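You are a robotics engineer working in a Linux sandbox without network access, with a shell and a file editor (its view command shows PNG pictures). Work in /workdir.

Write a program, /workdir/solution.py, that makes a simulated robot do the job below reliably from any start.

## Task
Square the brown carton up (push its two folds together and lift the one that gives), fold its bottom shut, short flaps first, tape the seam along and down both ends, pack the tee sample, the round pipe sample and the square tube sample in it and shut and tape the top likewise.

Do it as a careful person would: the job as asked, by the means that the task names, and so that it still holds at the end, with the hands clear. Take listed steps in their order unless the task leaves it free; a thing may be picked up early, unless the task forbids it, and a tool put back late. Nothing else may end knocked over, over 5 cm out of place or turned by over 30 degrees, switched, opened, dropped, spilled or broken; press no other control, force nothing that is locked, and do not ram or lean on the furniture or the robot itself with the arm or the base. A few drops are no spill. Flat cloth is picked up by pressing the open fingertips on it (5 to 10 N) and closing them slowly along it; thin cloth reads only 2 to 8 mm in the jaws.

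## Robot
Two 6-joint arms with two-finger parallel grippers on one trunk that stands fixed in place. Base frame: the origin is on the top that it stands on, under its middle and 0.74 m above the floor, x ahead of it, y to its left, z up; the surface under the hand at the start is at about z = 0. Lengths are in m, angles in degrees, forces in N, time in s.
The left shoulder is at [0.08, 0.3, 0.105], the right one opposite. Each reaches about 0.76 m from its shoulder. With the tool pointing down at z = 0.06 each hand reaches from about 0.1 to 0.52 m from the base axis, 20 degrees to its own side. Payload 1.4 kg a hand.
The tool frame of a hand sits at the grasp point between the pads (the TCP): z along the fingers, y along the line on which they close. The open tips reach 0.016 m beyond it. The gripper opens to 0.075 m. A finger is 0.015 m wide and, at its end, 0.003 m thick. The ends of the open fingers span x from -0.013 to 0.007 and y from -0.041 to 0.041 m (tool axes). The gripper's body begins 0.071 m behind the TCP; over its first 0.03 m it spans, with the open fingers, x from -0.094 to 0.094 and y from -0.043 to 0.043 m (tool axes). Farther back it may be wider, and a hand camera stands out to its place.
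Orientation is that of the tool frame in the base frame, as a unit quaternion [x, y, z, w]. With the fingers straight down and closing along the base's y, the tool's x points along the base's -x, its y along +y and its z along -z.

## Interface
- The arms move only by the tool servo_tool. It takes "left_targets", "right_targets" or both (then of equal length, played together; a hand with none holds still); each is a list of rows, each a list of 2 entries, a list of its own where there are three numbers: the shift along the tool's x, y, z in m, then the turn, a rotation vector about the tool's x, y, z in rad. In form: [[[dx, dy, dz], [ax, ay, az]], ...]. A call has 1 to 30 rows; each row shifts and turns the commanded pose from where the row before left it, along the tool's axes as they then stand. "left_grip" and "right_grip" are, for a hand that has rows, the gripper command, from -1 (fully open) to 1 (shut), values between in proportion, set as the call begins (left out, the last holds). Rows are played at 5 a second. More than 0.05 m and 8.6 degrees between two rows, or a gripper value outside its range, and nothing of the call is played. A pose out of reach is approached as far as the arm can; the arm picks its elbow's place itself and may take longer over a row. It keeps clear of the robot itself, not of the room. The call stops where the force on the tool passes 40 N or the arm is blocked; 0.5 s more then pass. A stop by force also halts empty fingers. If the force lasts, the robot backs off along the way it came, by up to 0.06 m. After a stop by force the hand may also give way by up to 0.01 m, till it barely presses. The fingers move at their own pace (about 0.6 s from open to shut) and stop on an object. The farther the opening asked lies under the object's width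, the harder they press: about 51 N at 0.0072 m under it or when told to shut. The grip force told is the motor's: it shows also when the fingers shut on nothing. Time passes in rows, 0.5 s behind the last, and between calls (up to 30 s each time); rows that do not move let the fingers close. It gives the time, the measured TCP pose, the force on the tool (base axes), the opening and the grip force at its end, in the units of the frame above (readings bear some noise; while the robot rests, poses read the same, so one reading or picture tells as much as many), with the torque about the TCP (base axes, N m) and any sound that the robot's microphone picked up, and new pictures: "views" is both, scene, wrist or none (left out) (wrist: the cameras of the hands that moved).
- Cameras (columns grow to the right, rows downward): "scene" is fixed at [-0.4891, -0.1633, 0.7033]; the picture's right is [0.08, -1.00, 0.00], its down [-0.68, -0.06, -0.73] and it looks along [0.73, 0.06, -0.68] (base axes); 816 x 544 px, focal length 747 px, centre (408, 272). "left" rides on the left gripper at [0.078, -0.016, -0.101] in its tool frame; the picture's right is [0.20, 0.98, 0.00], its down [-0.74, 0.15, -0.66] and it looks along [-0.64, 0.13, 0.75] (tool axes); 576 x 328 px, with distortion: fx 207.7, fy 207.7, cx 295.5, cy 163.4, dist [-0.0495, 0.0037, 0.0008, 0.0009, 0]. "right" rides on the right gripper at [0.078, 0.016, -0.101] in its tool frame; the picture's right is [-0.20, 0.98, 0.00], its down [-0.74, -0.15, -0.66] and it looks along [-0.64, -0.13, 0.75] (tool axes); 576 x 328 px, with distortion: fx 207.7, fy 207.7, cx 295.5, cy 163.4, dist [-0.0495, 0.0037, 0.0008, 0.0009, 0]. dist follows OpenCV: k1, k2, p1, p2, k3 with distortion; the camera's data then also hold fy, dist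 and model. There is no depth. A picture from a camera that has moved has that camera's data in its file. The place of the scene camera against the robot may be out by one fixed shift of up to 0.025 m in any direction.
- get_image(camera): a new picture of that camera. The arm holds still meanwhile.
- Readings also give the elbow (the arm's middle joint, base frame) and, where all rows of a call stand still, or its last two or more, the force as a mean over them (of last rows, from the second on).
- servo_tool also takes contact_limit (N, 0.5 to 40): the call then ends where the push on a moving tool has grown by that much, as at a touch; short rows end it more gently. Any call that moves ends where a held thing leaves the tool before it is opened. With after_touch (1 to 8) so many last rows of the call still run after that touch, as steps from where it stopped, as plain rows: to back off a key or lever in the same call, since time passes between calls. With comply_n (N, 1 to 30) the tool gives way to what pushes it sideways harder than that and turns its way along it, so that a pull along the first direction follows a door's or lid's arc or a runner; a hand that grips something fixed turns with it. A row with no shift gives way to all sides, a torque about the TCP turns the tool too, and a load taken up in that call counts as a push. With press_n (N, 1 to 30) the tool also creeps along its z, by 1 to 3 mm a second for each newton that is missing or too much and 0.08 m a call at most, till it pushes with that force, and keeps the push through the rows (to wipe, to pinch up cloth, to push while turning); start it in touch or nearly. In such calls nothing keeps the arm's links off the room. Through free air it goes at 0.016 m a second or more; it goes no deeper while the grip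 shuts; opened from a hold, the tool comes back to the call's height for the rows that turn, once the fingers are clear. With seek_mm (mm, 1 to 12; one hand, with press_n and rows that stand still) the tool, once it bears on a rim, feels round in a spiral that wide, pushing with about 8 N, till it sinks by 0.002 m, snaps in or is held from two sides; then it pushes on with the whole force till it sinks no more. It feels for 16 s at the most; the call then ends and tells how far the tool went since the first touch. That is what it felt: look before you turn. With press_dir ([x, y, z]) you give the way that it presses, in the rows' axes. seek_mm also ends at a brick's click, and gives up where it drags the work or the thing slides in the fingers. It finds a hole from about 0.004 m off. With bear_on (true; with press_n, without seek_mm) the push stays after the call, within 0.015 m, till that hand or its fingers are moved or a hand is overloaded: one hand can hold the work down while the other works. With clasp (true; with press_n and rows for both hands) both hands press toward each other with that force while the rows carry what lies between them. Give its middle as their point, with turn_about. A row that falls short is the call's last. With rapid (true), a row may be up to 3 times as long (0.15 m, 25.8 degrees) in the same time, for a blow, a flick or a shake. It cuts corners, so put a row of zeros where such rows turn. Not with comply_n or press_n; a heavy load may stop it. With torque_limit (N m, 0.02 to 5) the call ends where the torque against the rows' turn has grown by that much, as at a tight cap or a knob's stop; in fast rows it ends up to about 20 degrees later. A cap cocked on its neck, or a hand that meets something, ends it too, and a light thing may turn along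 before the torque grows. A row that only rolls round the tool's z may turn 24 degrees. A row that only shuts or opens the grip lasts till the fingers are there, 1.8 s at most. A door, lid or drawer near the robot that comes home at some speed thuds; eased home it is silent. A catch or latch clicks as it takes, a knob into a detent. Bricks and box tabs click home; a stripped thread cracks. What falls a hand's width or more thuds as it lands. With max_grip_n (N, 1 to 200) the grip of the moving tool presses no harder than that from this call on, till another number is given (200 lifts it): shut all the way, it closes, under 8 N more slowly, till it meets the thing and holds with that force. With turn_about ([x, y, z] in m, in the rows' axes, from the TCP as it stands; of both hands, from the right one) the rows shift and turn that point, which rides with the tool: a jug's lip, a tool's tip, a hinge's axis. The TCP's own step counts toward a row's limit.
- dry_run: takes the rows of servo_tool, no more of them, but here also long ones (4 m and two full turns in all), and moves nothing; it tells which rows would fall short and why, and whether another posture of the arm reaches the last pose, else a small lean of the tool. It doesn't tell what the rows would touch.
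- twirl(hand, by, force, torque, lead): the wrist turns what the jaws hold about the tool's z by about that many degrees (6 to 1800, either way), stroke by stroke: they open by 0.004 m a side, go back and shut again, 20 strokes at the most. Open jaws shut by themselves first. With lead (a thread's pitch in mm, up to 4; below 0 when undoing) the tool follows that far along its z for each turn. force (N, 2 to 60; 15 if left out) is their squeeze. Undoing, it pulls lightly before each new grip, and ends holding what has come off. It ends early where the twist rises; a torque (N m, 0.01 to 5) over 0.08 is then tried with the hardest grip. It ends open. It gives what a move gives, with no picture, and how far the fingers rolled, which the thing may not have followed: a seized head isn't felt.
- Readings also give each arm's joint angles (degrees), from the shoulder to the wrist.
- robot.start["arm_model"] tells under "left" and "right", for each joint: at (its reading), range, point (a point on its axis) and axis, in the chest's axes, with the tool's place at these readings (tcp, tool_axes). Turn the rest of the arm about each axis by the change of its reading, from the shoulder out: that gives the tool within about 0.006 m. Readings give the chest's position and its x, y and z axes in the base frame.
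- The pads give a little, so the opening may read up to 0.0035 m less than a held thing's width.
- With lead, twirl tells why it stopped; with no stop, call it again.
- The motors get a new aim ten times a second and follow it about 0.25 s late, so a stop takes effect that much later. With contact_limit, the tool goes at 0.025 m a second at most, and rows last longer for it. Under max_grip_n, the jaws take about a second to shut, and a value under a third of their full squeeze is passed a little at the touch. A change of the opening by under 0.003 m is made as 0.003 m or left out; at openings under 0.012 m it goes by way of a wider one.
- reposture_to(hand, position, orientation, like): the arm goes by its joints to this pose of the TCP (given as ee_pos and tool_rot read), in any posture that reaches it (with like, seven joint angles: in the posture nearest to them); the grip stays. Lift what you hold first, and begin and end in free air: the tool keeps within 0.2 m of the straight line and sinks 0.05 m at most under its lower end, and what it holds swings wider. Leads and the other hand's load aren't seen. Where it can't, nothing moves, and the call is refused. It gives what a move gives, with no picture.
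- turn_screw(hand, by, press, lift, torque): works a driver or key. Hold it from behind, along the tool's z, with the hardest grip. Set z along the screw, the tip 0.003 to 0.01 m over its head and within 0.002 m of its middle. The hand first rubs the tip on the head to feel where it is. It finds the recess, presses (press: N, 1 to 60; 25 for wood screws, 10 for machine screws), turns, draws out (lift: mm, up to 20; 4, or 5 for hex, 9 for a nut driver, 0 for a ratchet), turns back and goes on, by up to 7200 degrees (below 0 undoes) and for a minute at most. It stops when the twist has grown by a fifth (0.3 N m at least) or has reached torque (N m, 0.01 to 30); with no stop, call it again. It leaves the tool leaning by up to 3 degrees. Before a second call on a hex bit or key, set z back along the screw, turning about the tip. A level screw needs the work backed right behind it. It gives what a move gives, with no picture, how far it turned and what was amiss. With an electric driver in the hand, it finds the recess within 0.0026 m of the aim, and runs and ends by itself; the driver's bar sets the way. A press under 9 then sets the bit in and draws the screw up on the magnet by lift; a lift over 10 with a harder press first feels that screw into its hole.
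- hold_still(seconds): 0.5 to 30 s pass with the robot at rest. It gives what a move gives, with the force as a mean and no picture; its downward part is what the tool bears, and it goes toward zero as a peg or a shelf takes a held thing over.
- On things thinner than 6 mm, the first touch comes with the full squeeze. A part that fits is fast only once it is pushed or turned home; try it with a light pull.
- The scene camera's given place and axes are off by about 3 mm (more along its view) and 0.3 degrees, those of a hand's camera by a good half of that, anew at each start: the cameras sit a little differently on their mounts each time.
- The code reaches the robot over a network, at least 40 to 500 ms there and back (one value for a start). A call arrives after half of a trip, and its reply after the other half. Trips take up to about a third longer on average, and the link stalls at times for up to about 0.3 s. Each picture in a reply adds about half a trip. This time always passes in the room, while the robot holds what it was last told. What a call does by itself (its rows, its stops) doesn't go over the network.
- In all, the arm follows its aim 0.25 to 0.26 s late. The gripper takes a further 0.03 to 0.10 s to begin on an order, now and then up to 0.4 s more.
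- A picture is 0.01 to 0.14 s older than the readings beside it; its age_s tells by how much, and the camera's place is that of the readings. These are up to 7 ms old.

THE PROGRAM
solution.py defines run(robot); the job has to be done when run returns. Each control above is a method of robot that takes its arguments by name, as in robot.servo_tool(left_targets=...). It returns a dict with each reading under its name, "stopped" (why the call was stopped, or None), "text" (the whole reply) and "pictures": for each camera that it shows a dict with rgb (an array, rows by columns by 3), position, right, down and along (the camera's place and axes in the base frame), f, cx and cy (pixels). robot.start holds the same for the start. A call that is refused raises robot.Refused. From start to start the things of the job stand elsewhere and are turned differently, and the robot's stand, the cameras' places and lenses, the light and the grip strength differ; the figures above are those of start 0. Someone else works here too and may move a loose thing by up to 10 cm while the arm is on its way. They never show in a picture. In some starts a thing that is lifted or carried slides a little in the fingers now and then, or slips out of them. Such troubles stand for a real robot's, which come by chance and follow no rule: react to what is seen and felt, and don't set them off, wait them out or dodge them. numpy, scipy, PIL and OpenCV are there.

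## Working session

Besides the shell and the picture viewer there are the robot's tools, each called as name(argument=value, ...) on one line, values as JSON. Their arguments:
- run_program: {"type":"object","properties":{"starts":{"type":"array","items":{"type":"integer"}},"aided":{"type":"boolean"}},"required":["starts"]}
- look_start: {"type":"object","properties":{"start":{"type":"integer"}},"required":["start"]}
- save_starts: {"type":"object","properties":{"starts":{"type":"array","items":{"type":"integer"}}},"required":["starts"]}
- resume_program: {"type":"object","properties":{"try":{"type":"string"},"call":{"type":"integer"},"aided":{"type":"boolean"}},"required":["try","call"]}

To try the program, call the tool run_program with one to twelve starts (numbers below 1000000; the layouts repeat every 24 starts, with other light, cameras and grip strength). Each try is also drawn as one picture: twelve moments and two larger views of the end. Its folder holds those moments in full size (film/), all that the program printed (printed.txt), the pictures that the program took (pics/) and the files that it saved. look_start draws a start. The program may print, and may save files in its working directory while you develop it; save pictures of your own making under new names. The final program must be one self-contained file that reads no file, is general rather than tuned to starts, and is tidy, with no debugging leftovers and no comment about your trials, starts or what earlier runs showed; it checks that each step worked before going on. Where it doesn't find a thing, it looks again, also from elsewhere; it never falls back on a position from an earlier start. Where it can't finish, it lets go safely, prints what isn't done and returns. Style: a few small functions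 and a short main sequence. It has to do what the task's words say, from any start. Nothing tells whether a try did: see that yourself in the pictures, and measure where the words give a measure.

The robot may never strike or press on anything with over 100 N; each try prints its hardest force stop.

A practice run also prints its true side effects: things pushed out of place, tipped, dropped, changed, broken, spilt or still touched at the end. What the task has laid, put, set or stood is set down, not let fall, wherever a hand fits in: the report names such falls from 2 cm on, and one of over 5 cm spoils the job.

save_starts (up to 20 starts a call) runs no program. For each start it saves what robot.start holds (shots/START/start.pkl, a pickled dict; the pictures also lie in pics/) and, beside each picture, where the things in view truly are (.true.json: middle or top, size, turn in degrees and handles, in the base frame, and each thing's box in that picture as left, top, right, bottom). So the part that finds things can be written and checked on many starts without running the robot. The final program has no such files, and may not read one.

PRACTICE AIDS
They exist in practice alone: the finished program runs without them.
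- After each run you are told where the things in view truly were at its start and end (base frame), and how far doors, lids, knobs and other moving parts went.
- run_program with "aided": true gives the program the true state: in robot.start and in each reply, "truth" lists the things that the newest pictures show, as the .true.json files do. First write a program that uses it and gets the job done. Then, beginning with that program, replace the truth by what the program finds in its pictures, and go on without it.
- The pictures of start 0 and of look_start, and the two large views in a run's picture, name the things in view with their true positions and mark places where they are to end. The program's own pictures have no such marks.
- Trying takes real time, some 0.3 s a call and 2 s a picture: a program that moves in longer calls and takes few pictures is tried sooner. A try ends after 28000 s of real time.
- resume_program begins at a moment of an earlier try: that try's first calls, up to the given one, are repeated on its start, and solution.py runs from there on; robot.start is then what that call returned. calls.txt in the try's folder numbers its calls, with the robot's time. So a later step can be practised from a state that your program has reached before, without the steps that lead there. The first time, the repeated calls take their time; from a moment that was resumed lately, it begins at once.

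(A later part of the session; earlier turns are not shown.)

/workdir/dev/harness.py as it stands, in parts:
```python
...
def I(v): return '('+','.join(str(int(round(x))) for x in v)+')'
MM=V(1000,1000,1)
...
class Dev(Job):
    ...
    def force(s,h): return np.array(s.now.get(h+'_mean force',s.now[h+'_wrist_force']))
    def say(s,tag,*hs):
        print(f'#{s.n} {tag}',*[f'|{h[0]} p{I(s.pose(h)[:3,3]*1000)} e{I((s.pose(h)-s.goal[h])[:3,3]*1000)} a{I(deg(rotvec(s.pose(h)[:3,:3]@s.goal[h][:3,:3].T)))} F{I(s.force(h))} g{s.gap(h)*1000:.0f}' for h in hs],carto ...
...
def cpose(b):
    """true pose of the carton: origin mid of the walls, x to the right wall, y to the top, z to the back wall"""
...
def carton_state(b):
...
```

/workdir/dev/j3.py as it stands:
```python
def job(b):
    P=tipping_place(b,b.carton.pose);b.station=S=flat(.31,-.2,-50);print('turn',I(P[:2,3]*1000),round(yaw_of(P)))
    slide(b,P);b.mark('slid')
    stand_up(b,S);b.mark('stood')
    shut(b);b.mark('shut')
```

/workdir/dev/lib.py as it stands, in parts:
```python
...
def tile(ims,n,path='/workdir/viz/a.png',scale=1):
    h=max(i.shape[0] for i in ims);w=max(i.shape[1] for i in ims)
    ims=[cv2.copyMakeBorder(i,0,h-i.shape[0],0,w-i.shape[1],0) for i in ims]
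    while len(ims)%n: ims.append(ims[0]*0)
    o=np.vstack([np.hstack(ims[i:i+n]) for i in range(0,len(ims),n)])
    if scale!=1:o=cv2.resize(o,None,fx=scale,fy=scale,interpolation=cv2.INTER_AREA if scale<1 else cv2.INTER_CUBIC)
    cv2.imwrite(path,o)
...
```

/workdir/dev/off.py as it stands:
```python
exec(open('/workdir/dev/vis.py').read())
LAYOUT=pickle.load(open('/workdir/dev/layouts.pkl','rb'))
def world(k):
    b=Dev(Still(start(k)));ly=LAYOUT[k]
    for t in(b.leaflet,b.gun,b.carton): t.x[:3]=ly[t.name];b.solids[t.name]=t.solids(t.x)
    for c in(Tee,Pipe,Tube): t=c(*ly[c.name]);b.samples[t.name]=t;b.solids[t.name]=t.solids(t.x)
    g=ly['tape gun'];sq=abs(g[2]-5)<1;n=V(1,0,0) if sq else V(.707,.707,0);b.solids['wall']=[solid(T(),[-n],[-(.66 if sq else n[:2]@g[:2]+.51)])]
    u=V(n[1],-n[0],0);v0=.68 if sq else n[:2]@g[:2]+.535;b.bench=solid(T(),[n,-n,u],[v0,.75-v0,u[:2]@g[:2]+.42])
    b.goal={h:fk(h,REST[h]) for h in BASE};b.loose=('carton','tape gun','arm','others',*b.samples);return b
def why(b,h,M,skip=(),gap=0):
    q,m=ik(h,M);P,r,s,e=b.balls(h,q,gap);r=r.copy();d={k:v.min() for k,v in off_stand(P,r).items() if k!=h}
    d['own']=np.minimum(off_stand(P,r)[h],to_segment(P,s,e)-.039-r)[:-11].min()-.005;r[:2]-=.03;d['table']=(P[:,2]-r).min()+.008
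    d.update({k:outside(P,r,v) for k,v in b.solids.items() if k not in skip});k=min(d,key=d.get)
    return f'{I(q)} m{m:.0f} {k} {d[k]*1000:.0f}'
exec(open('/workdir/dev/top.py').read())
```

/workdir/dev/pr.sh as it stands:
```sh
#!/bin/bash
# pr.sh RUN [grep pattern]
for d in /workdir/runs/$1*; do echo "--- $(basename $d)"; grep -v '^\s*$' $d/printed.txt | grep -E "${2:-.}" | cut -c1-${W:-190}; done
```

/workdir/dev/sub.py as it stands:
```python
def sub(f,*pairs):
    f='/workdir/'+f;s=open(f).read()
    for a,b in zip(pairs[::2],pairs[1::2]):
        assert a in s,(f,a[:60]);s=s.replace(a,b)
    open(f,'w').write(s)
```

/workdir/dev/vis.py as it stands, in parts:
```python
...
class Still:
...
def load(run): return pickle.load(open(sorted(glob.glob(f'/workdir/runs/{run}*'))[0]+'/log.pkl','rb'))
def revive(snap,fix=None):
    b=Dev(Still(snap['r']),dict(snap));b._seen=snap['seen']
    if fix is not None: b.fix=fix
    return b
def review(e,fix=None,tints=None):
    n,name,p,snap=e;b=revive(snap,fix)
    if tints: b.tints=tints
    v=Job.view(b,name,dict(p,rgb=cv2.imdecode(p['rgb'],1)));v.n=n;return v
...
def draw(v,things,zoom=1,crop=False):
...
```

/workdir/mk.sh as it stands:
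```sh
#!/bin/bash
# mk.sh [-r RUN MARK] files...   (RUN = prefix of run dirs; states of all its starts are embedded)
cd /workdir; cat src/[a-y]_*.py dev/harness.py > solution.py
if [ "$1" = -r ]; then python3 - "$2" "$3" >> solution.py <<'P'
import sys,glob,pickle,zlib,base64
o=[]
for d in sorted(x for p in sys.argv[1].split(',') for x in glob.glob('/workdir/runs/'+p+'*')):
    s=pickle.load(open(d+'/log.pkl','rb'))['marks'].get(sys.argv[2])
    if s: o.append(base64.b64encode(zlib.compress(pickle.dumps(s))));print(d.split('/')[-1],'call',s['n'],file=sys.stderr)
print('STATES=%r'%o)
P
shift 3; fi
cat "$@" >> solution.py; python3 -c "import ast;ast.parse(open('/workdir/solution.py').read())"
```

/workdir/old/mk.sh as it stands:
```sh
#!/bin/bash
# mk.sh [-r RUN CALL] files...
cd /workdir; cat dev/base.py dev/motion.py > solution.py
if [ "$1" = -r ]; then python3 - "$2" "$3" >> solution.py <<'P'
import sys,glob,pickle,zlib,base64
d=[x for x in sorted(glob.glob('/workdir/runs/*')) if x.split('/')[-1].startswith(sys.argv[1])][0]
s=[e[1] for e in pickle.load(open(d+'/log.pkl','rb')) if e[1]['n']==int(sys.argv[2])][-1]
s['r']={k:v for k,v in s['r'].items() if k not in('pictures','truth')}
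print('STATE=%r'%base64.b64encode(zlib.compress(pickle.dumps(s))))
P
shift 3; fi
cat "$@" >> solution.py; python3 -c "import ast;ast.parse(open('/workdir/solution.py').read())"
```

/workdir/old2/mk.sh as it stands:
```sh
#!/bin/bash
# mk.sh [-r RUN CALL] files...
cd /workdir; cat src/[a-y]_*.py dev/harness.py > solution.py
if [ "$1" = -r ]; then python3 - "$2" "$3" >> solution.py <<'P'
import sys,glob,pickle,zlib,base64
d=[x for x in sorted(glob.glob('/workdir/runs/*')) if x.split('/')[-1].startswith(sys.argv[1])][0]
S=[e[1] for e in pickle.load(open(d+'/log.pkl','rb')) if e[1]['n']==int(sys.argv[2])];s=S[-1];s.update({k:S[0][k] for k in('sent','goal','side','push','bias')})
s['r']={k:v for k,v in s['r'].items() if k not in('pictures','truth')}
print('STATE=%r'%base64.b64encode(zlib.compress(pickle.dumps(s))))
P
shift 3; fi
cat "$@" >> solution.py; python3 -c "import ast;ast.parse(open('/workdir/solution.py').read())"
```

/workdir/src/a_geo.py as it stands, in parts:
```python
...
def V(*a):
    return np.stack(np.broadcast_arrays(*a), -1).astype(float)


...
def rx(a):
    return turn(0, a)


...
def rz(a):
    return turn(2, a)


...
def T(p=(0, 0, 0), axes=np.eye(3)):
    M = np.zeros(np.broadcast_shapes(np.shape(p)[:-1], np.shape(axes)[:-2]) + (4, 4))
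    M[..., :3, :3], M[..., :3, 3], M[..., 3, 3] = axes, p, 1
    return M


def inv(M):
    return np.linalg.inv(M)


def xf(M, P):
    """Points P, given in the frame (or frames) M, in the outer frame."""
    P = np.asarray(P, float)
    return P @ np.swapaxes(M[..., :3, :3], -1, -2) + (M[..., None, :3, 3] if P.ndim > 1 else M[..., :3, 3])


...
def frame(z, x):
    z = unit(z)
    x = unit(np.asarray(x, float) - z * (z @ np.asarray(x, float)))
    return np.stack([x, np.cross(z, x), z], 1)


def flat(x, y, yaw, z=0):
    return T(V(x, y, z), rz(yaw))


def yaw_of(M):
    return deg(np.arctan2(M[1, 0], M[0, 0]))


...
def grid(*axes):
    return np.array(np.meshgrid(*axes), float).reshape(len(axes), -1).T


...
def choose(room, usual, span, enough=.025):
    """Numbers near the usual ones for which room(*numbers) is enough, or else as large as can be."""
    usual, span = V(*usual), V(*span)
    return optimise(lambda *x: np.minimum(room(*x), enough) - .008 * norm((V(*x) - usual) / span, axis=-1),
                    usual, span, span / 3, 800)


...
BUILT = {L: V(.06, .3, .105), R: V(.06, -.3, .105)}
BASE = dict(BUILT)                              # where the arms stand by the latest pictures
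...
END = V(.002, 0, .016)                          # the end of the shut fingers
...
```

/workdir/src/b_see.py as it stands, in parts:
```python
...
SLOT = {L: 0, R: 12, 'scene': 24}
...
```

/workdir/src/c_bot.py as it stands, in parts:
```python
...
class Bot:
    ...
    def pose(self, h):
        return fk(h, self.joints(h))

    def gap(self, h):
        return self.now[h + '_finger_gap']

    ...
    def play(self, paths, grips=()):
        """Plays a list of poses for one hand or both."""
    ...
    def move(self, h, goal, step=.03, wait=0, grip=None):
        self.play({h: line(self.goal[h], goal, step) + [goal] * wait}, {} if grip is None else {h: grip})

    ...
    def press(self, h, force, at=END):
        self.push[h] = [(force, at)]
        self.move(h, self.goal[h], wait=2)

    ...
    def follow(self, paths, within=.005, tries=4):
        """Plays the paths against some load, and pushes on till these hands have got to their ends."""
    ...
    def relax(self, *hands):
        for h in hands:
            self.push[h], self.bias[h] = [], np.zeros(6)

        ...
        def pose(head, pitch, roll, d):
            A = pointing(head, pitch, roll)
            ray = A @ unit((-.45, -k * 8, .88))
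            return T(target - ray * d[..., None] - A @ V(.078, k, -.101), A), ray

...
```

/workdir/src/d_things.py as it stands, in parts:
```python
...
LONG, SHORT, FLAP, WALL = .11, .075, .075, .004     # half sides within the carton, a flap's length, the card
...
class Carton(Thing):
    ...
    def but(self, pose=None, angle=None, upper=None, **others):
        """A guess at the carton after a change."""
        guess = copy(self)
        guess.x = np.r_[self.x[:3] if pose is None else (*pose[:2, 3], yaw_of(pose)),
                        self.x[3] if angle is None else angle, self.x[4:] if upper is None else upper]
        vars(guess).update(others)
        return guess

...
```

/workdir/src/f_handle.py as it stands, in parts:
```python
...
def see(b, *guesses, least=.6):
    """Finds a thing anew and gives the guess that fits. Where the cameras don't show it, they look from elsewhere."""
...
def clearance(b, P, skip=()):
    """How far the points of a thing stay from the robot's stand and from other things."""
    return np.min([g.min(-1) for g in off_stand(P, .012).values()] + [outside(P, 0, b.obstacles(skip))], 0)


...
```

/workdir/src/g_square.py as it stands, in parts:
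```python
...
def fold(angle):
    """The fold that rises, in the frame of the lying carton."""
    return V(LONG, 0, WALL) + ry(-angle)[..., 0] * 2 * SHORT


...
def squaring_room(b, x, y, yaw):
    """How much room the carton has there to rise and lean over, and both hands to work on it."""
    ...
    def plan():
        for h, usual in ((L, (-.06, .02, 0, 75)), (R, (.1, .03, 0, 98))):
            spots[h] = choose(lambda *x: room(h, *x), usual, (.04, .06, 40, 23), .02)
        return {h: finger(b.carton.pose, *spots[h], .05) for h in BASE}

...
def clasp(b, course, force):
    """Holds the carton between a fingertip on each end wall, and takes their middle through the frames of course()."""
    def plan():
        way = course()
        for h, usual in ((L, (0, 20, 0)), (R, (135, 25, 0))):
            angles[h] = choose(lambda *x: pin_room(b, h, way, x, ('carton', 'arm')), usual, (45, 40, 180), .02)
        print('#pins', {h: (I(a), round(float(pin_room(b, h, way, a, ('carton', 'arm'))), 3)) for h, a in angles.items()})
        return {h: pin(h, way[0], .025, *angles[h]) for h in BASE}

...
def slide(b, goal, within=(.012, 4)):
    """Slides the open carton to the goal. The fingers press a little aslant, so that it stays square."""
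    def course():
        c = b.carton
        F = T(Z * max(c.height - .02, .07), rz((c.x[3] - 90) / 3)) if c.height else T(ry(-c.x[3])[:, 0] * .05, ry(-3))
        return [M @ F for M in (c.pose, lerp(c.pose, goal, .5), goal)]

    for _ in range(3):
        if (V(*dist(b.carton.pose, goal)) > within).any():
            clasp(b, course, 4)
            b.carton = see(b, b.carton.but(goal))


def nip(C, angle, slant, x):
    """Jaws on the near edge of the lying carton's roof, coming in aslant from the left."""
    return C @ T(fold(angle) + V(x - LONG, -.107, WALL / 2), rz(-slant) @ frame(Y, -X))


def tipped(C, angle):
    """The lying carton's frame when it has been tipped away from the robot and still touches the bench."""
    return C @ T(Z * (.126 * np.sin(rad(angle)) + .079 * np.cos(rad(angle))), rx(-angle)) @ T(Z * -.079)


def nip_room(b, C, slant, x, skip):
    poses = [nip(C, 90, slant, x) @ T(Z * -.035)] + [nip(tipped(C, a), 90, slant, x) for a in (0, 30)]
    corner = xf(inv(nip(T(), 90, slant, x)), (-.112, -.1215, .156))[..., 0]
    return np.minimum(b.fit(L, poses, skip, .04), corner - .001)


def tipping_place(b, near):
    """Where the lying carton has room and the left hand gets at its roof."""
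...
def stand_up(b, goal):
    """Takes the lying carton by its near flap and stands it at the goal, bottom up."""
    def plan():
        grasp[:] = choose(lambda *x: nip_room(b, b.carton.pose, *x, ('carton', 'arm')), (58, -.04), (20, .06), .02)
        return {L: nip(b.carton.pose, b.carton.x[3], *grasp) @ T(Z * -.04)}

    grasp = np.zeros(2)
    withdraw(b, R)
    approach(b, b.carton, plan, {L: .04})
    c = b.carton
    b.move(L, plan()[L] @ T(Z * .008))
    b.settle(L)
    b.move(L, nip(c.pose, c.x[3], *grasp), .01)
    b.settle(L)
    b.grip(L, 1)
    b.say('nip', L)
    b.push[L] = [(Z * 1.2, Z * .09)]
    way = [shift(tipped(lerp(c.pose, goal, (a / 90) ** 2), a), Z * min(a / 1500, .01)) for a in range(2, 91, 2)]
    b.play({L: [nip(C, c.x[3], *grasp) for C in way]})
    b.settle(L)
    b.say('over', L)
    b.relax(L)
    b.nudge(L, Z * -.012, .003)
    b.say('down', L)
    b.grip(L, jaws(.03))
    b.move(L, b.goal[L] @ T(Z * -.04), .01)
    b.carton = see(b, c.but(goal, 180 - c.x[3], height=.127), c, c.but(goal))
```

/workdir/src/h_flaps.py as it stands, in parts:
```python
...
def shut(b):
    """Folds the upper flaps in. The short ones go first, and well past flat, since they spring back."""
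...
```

resume_program(try="068_start12", call=174, aided=true)

```text
start 12: the program ran to its end; ended at 376 s after 77 calls; force stops 0; side effects: lab carton right is still touched; lab carton left is still touched; picture: runs/072_start12/film.png
truly, at the start (base frame, m): tee sample middle [0.763, -0.298, 0.018], turned 95.0 degrees; brown carton inside top [0.145, -0.155, 0.079], turned -72.0 degrees; round pipe sample middle [0.749, -0.124, 0.019], turned 77.0 degrees; square tube sample middle [0.68, -0.454, 0.015], turned -110.0 degrees; brown carton back top flap middle [0.318, -0.257, 0.011], turned to 0.0 degrees (shut 90.0, open 0.0); brown carton back wall middle [0.233, -0.284, 0.011], turned to 178.0 degrees (shut 90.0, open 0.0); red tape gun middle [0.471, -0.48, 0.029], turned 50.0 degrees; leaflet middle [0.466, 0.017, 0.133], turned -43.0 degrees; brown carton front top flap middle [0.273, -0.114, 0.002], turned to 0.0 degrees (shut 90.0, open 0.0); brown carton back bottom flap middle [0.149, -0.311, 0.011], turned to 0.0 degrees (shut 90.0, open 0.0); brown carton left top flap middle [0.258, -0.082, 0.008], turned to 0.0 degrees (shut 90.0, open 0.0); brown carton left wall middle [0.177, -0.108, 0.008], turned to 2.0 degrees (shut 90.0, open 0.0); brown carton front bottom flap middle [0.103, -0.168, 0.002], turned to 0.0 degrees (shut 90.0, open 0.0); brown carton left bottom flap middle [0.096, -0.133, 0.008], turned to 0.0 degrees (shut 90.0, open 0.0)
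truly, at the end (base frame, m): brown carton middle [0.33, -0.225, 0.003], turned -52.0 degrees; tee sample middle [0.763, -0.298, 0.018], turned 95.0 degrees; round pipe sample middle [0.749, -0.124, 0.019], turned 77.0 degrees; square tube sample middle [0.68, -0.454, 0.015], turned -110.0 degrees; brown carton right wall middle [0.389, -0.301, 0.078], turned to 102.0 degrees (shut 90.0, open 0.0); brown carton left wall middle [0.253, -0.125, 0.08], turned to 102.0 degrees (shut 90.0, open 0.0); brown carton right bottom flap middle [0.322, -0.354, 0.077], turned to -0.1 degrees (shut 90.0, open 0.0); brown carton left bottom flap middle [0.185, -0.177, 0.08], turned to -0.1 degrees (shut 90.0, open 0.0); brown carton right top flap middle [0.457, -0.25, 0.077], turned to -0.0 degrees (shut 90.0, open 0.0); brown carton left top flap middle [0.32, -0.073, 0.08], turned to 1.0 degrees (shut 90.0, open 0.0); brown carton back wall middle [0.312, -0.202, 0.154], turned to 78.0 degrees (shut 90.0, open 0.0); brown carton front bottom flap middle [0.26, -0.279, 0.004], turned to 1.3 degrees (shut 90.0, open 0.0); brown carton front top flap middle [0.4, -0.17, 0.003], turned to 0.0 degrees (shut 90.0, open 0.0); brown carton back bottom flap middle [0.242, -0.256, 0.149], turned to 7.1 degrees (shut 90.0, open 0.0); brown carton back top flap middle [0.382, -0.147, 0.154], turned to 0.0 degrees (shut 90.0, open 0.0); red tape gun middle [0.557, -0.414, 0.029], turned 41.0 degrees
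truly, parts that move: brown carton back top flap turns from 90 (shut) to 0 (open) degrees: 0 at the start, 0 to 0 on the way, 0 at the end; brown carton back wall turns from 90 (shut) to 0 (open) degrees: 178 at the start, 78 to 178 on the way, 78 at the end; brown carton front top flap turns from 90 (shut) to 0 (open) degrees: 0 at the start, 0 to 0.1 on the way, 0 at the end; brown carton back bottom flap turns from 90 (shut) to 0 (open) degrees: 0 at the start, 0 to 19.1 on the way, 7.1 at the end; brown carton left top flap turns from 90 (shut) to 0 (open) degrees: 0 at the start, 0 to 1 on the way, 1 at the end; brown carton left wall turns from 90 (shut) to 0 (open) degrees: 2 at the start, 2 to 102 on the way, 102 at the end; brown carton front bottom flap turns from 90 (shut) to 0 (open) degrees: 0 at the start, 0 to 5.6 on the way, 1.3 at the end; brown carton left bottom flap turns from 90 (shut) to 0 (open) degrees: 0 at the start, -0.1 to 0.1 on the way, -0.1 at the end
```

```bash
cd /workdir && dev/pr.sh 072 | sed -E 's/ a\([-0-9,]+\)//g; s/ g0 / /g; s/ T[-0-9?\/]+ / /'
```

```text
--- 072_start12
turn (309,-235) -94
#pins {'left': ('(13,25,-28)', 0.017), 'right': ('(139,26,35)', 0.018)}
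   dry every row is in reach
#180 find carton 3v 0.82 (265,-185,-66,93,1,-1,1,0)  err (-1,-1)(0,0)
#188 pin |l p(211,-67,53) e(1,-2,2) F(-3,7,0) |r p(306,-299,66) e(-1,1,1) F(3,-7,-1) W90.5 C(266,-183,79)(-66,0,0)
#189 pin |l p(264,-82,57) e(3,-1,6) F(-6,9,1) |r p(299,-331,65) e(-2,1,0) F(3,-8,-1) W84.9 C(285,-211,78)(-79,0,0)
#190 pin |l p(317,-106,61) e(2,-3,9) F(-6,8,1) |r p(291,-355,64) e(-2,1,-1) F(2,-9,0) W81.3 C(302,-237,78)(-90,0,0)
#195 find carton 3v 0.89 (302,-226,-90,82,2,-1,0,-1)  err (0,-1)(0,1)
== slid @195 t289 W81.2 C(302,-237,78)(-90,0,0)
#201 find carton 3v 0.66 (300,-227,-89,82,1,-1,0,-1)  err (9,-2)(1,-2)
#215 nip |l p(200,-219,144) e(7,6,-11) F(-1,-4,1) W62.7 B-0/-2/1/7 C(319,-254,70)(-95,0,0)
#220 over |l p(365,-148,245) e(-1,0,2) F(2,-3,-2) W62.6 B-0/-2/1/7 C(319,-254,70)(-95,0,0)
#221 down |l p(364,-147,234) e(-1,1,3) F(4,-3,4) W62.6 B-0/-2/1/7 C(319,-254,70)(-95,0,0)
#226 find carton 3v 0.81 (322,-221,-96,64,1,-1,0,0) g1 err (-1,-1)(0,1)
== stood @226 t330 W62.6 B-0/-2/1/7 C(319,-254,70)(-96,0,0)
#pins {'left': ('(40,25,-35)', 0.019), 'right': ('(139,37,-161)', 0.019)}
#231 NOT FOUND carton 3v
#234 NOT FOUND carton 3v
#237 find carton 5v 0.85 (321,-219,-95,63,-1,-1,1,0)  err (-1,1)(0,0)
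#pins {'left': ('(40,25,-35)', 0.019), 'right': ('(137,33,-166)', 0.02)}
#242 find carton 3v 0.88 (321,-220,-96,63,-1,0,1,-1)  err (-2,0)(0,0)
#247 pin |l p(324,-116,50) e(2,-1,4) F(-2,10,2) |r p(296,-365,58) e(0,0,0) F(-2,-6,0) W74.3 B-0/-0/1/7 C(320,-251,76)(-96,0,0)
#248 pin |l p(275,-119,44) e(-2,-6,-3) F(0,5,-5) |r p(349,-350,65) e(-1,4,7) F(-3,3,1) W101.9 B-0/-0/1/7 C(320,-228,77)(-73,0,0)
   >>#249 ["left hand out of reach, approached as far as the arm can: row 12 (row 12: the arm would meet the robot's body; short by 0.003 m and 2.0 degrees)"]
TROUBLE a move was stopped: None ['job:1715', 'shut:1588', 'slide:1405', 'clasp:1387', 'play:1649']
== end @251 t376 W102.0 B-0/-0/1/7 C(321,-213,79)(-52,1,0)
```

```bash
cd /workdir && cat > dev/hist.py <<'E'
# hist.py RUN a b [lr] : state per call, tips in the true carton frame
exec(open('/workdir/dev/vis.py').read())
lg=load(sys.argv[1])['log'];a,z=int(sys.argv[2]),int(sys.argv[3]);hs=[h for h in BASE if h[0] in (sys.argv[4] if len(sys.argv)>4 else 'lr')];last=None
for e in lg:
    if a<=e['n']<=z:
        b=Dev(Still(e['r']));b.fix=e['fix'];BASE.update({h:BUILT[h]+b.fix[SLOT[h]+6:][:3] for h in BASE});b._seen=e['seen'];M=cpose(b) if b._seen else None
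        if M is not None and M[2,1]<-.7: M=M@T(axes=rx(90))
        elif M is not None and M[2,1]>.7: M=M@T(axes=rx(-90))
        o=''.join(f" |{h[0]} {'t'+I(xf(inv(M)@b.pose(h),END)*1000) if M is not None else I(b.pose(h)[:3,3]*1000)} e{I((np.eye(3) if M is None else M[:3,:3].T)@(b.pose(h)-e['goal'][h])[:3,3]*1000)} F{I((np.eye(3) if M is None else M[:3,:3].T)@b.force(h))} g{b.gap(h)*1000:.0f}" for h in hs)
        s=carton_state(b).replace('T1/-0/?/0','')
        k=(e['r']['time'])
        if k!=last: print(e['n'],o,s)
        last=k
E
python3 dev/hist.py 072 190 216 l; python3 - <<'E'
exec(open('/workdir/dev/vis.py').read())
d=load('072');ims=[]
for e in d['views']:
    if 199<=e[0]<=201:
        v=review(e);b=revive(e[3]);ims.append(draw(v,[b.carton]))
tile(ims,2)
E
```

```text
190  |l t(-116,16,-24) e(3,2,9) F(-8,-6,1) g0 W81.3 T1/-0/0/0 C(302,-237,78)(-90,0,0)
191  |l t(-119,17,-27) e(0,3,6) F(-2,-5,2) g0 W81.2 T1/-0/0/0 C(302,-237,78)(-90,0,0)
192  |l t(-146,16,-44) e(-2,1,-9) F(7,5,-3) g0 W81.2 T1/-0/0/0 C(302,-237,78)(-90,0,0)
196  |l t(-147,16,-43) e(-2,1,-8) F(6,4,-2) g0 W81.2 T1/-0/0/0 C(302,-237,78)(-90,0,0)
198  |l t(-32,-90,114) e(0,4,33) F(2,2,6) g40 W84.0 B0/-0/6/11 T1/-0/0/0 C(290,-233,88)(-90,0,8)
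203  |l t(-27,-89,114) e(0,4,32) F(-5,1,4) g40 W80.8 B-0/0/6/10  C(291,-237,87)(-90,0,7)
205  |l t(-27,-86,105) e(0,4,24) F(1,2,9) g39 W81.0 B-0/0/6/15  C(289,-237,89)(-90,0,9)
207  |l t(-25,-113,79) e(-1,0,-5) F(1,1,6) g39 W77.7 B-0/-2/5/19  C(306,-240,81)(-94,0,5)
209  |l t(-23,-113,79) e(1,0,-4) F(-3,0,2) g40 W77.0 B-0/-2/5/19  C(306,-241,81)(-94,0,5)
211  |l t(-7,-114,77) e(3,-6,-8) F(-6,-3,4) g40 W64.0 B-0/-4/2/16  C(310,-257,73)(-94,0,2)
212  |l t(-6,-114,79) e(1,-1,-7) F(-2,-2,1) g40 W62.4 B-0/-4/2/14  C(316,-255,72)(-95,0,2)
213  |l t(-6,-114,79) e(1,1,-7) F(-2,-1,2) g40 W62.2 B-0/-4/2/14  C(316,-255,71)(-95,0,1)
214  |l t(-6,-114,81) e(-1,1,-5) F(6,0,2) g40 W62.2 B-0/-4/2/13  C(317,-255,71)(-95,0,2)
215  |l t(-11,-113,73) e(-6,6,-11) F(4,0,1) g0 W62.7 B-0/-2/1/7  C(319,-254,70)(-95,0,0)
216  |l t(-42,5,209) e(57,-40,43) F(-10,-6,-7) g0 W62.6 B-0/-2/1/7  C(319,-254,70)(-95,0,0)
```

View /workdir/viz/a.png

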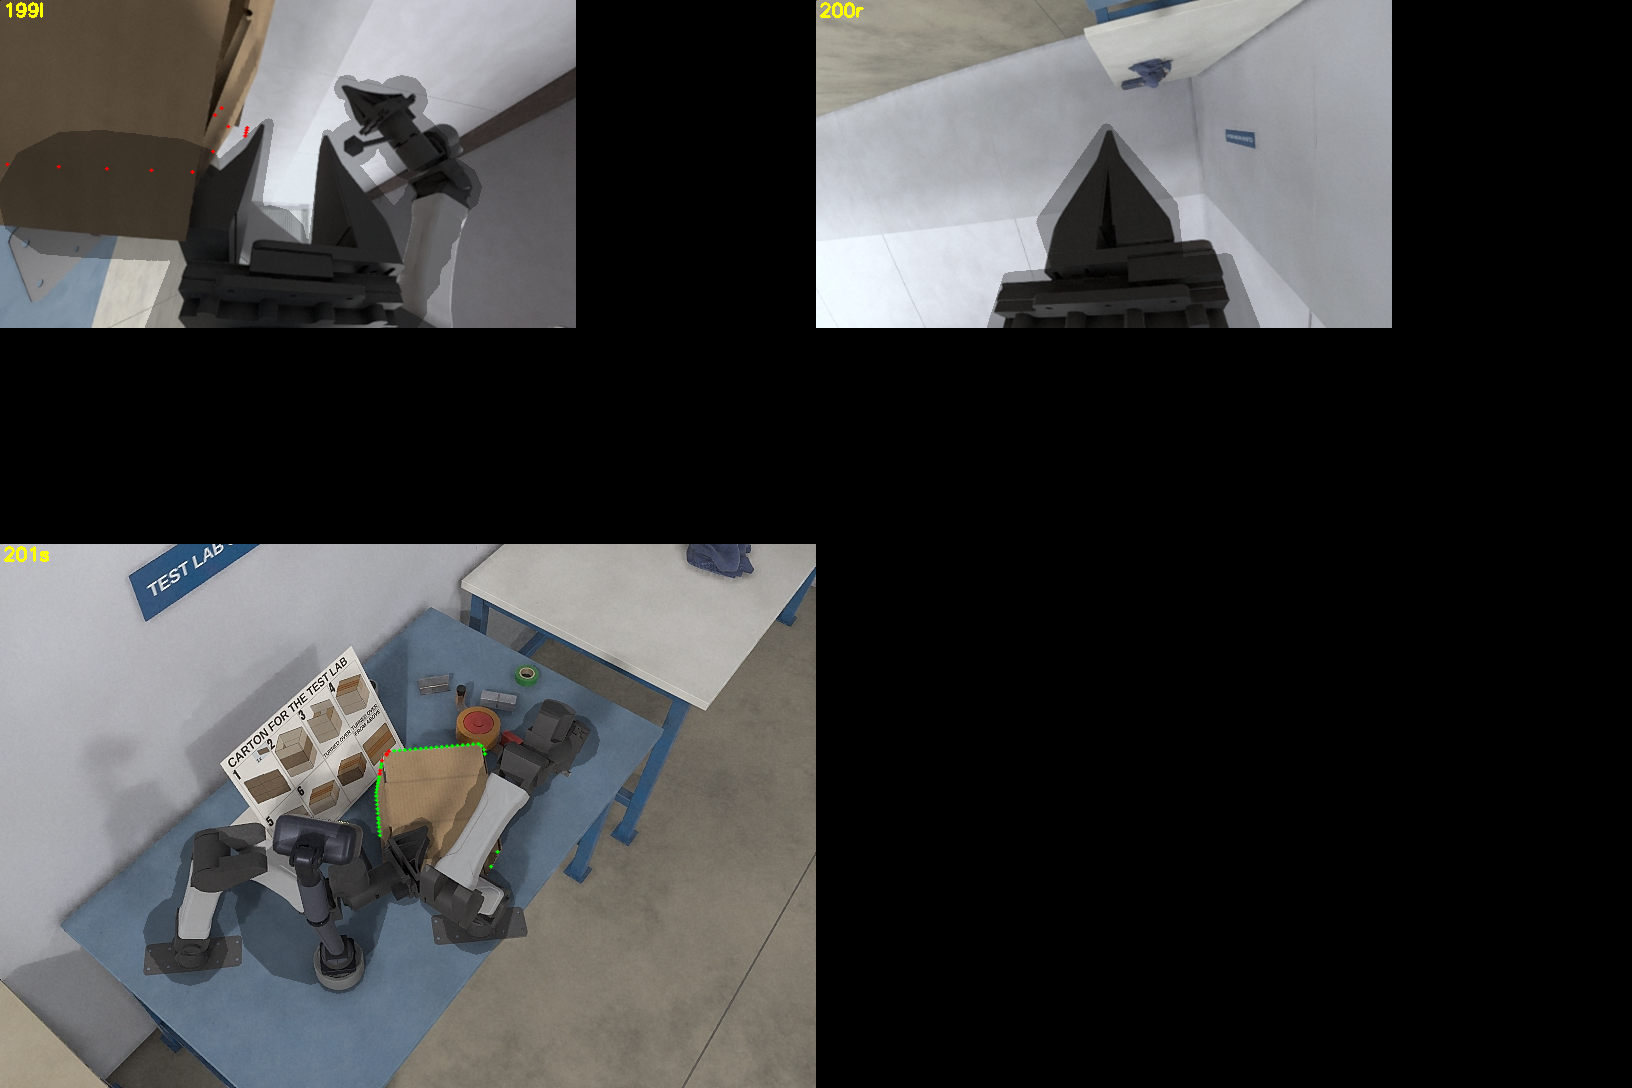

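```bash
cd /workdir && python3 - <<'E'
exec(open('/workdir/dev/sub.py').read())
sub('src/g_square.py','''def nip(C, angle, slant, x):
    """Jaws on the near edge of the lying carton's roof, coming in aslant from the left."""
    return C @ T(fold(angle) + V(x - LONG, -.107, WALL / 2), rz(-slant) @ frame(Y, -X))
''','''def nip(C, angle, slant, x, off=0):
    """Jaws on the near edge of the lying carton's roof, coming in aslant from the left."""
    return C @ T(fold(angle) + V(x - LONG, -.107 - off, WALL / 2), rz(-slant) @ frame(Y, -X)) @ T(Z * -off)
''','''[nip(C, 90, slant, x) @ T(Z * -.035)] + [''','''[nip(C, 90, slant, x, .028)] + [''',
'''nip(b.carton.pose, b.carton.x[3], *grasp) @ T(Z * -.04)}''','''nip(b.carton.pose, b.carton.x[3], *grasp, .03)}''',
'''    b.move(L, plan()[L] @ T(Z * .008))
''','''    b.move(L, plan()[L])
''','''    b.say('nip', L)
    b.push[L] = [(Z * 1.2, Z * .09)]
''','''    b.say('nip', L)
    b.press(L, Z * -2.5)
    b.follow({L: [nip(c.pose, a, *grasp) for a in np.arange(c.x[3], 108, 2)]}, .01, 2)
    b.say('lean', L)
    b.relax(L)
    b.play({L: [nip(c.pose, a, *grasp) for a in range(106, 90, -2)]})
    b.say('back', L)
    b.push[L] = [(Z * 1.2, Z * .09)]
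''','''[nip(C, c.x[3], *grasp) for C in way]''','''[nip(C, 92, *grasp) for C in way]''',
'''    b.move(L, b.goal[L] @ T(Z * -.04), .01)
    b.carton = see(b, c.but(goal, 180 - c.x[3], height=.127), c, c.but(goal))''','''    b.move(L, nip(tipped(goal, 90), 92, *grasp, .03), .01)
    b.carton = see(b, c.but(goal, 88, height=.127), c, c.but(goal))''',
"clasp(b, course, 4)","clasp(b, course, 3.5)")
sub('dev/j3.py',"    shut(b)","    if not b.carton.height: return\n    shut(b)")
E
./mk.sh -r 068_start12 square dev/j3.py && python3 dev/mock.py 12; sed -i 's/^def nip(.*/def nip(C,psi,x,back=0): return NIP(C,90,psi,x,back*.8)\nif 0:/; s/^exec(open.*/&;NIP=nip/' /tmp/t2.py; cat > /tmp/t2.py <<'E'
exec(open('/workdir/dev/off.py').read())
for k in LAY:
    b=world(k)
    sq=choose(lambda *x:squaring_room(b,*x),(.25,-.17,-55),(.1,.2,45),.015)
    P=tipping_place(b,flat(*sq));g=choose(lambda *x:nip_room(b,P,*x,b.loose),(58,-.04),(20,.06),.02)
    print(k,I(sq*MM),I(V(*P[:2,3],yaw_of(P))*MM),I(g*V(1,1e3)),round(float(nip_room(b,P,*g,b.loose)),3),round(float(clearance(b,xf(P,grid(np.linspace(-.114,.114,7), (-.126, .126), (0, .08, .16))),b.loose)),3),end=' | ')
E
python3 /tmp/t2.py
```

```text
START 12 22s
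  turn (312,-255) -97
     dry 
  ! guard #283 right -0.017
  ! guard #285 right -0.025
  ! guard #287 right -0.022
  ! guard #289 right -0.014
  ! guard #297 right -0.029
0 (249,-176,-54) (303,-258,-98) (65,-32) 0.019 0.021 | 1 (255,-173,-54) (304,-262,-99) (64,-36) 0.02 0.02 | 2 (232,-176,-48) (317,-254,-93) (72,0) 0.02 0.017 | 3 (251,-176,-55) (320,-265,-100) (58,-41) 0.02 0.015 | 4 (249,-176,-54) (298,-257,-99) (66,-28) 0.02 0.025 | 5 (251,-176,-55) (309,-258,-99) (62,-37) 0.02 0.017 | 6 (250,-174,-54) (320,-241,-95) (64,-35) 0.02 0.022 | 7 (251,-173,-54) (313,-256,-99) (61,-38) 0.02 0.014 | 8 (251,-173,-54) (313,-256,-99) (61,-38) 0.02 0.014 | 9 (247,-181,-54) (316,-240,-97) (64,-35) 0.02 0.028 | 10 (195,-13,-76) (315,88,-64) (56,-6) 0.016 0.067 | 11 (197,-10,-75) (317,61,-69) (62,15) 0.018 0.048 | 12 (251,-173,-54) (322,-243,-95) (62,-36) 0.02 0.024 | 13 (235,-177,-48) (334,-249,-93) (62,-39) 0.02 0.015 | 14 (251,-193,-61) (319,-356,-106) (59,-43) 0.02 0.015 | 15 (248,-177,-53) (309,-249,-98) (64,-33) 0.02 0.015 | 16 (231,-171,-45) (351,14,-38) (62,13) 0.02 0.014 | 17 (250,-176,-54) (317,-176,-97) (60,-43) 0.02 0.02 | 18 (249,-173,-54) (305,-258,-96) (67,-31) 0.017 0.017 | 19 (232,-211,-51) (346,-54,-46) (58,4) 0.02 0.014 | 20 (229,-172,-44) (349,-274,-85) (65,-27) 0.02 0.016 | 22 (258,-303,-82) (276,-361,-117) (58,-40) 0.024 0.014 | 23 (249,-235,-57) (308,-274,-100) (61,-43) 0.02 0.018 | 068_start12 call 174
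```

```bash
cd /workdir && ls && ls src dev && wc -l src/*.py solution.py && cat dev/j3.py && cat mk.sh
```

```text
dev
mk.sh
old
old2
pics
runs
shots
solution.py
src
start0
viz
dev:
base.py
cal.py
cal2.py
cal3.py
cart.py
col.pkl
crop.py
fitcol.py
fitcol2.py
gun.py
gun2.py
gunhist.py
gunplan.py
harness.py
hist.py
j1.py
j2.py
j3.py
kin.py
last.py
layouts.pkl
lib.py
mock.py
mock_more.py
mont.py
motion.py
off.py
p1.py
p10.py
p11.py
p12.py
p13.py
p14.py
p15.py
p16.py
p17.py
p18.py
p19.py
p2.py
p20.py
p21.py
p22.py
p23.py
p24.py
p25.py
p26.py
p27.py
p28.py
p29.py
p3.py
p30.py
p31.py
p32.py
p4.py
p5.py
p6.py
p7.py
p8.py
p9.py
pr.sh
rect.py
sub.py
t.py
t1.py
tools.py
top.py
up.py
vis.py

src:
a_geo.py
b_see.py
c_bot.py
d_things.py
e_survey.py
f_handle.py
g_square.py
h_flaps.py
   276 src/a_geo.py
   200 src/b_see.py
   288 src/c_bot.py
   164 src/d_things.py
   120 src/e_survey.py
   163 src/f_handle.py
   255 src/g_square.py
   142 src/h_flaps.py
  1722 solution.py
  3330 total
def job(b):
    P=tipping_place(b,b.carton.pose);b.station=S=flat(.31,-.2,-50);print('turn',I(P[:2,3]*1000),round(yaw_of(P)))
    slide(b,P);b.mark('slid')
    stand_up(b,S);b.mark('stood')
    if not b.carton.height: return
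    shut(b);b.mark('shut')
#!/bin/bash
# mk.sh [-r RUN MARK] files...   (RUN = prefix of run dirs; states of all its starts are embedded)
cd /workdir; cat src/[a-y]_*.py dev/harness.py > solution.py
if [ "$1" = -r ]; then python3 - "$2" "$3" >> solution.py <<'P'
import sys,glob,pickle,zlib,base64
o=[]
for d in sorted(x for p in sys.argv[1].split(',') for x in glob.glob('/workdir/runs/'+p+'*')):
    s=pickle.load(open(d+'/log.pkl','rb'))['marks'].get(sys.argv[2])
    if s: o.append(base64.b64encode(zlib.compress(pickle.dumps(s))));print(d.split('/')[-1],'call',s['n'],file=sys.stderr)
print('STATES=%r'%o)
P
shift 3; fi
cat "$@" >> solution.py; python3 -c "import ast;ast.parse(open('/workdir/solution.py').read())"
```

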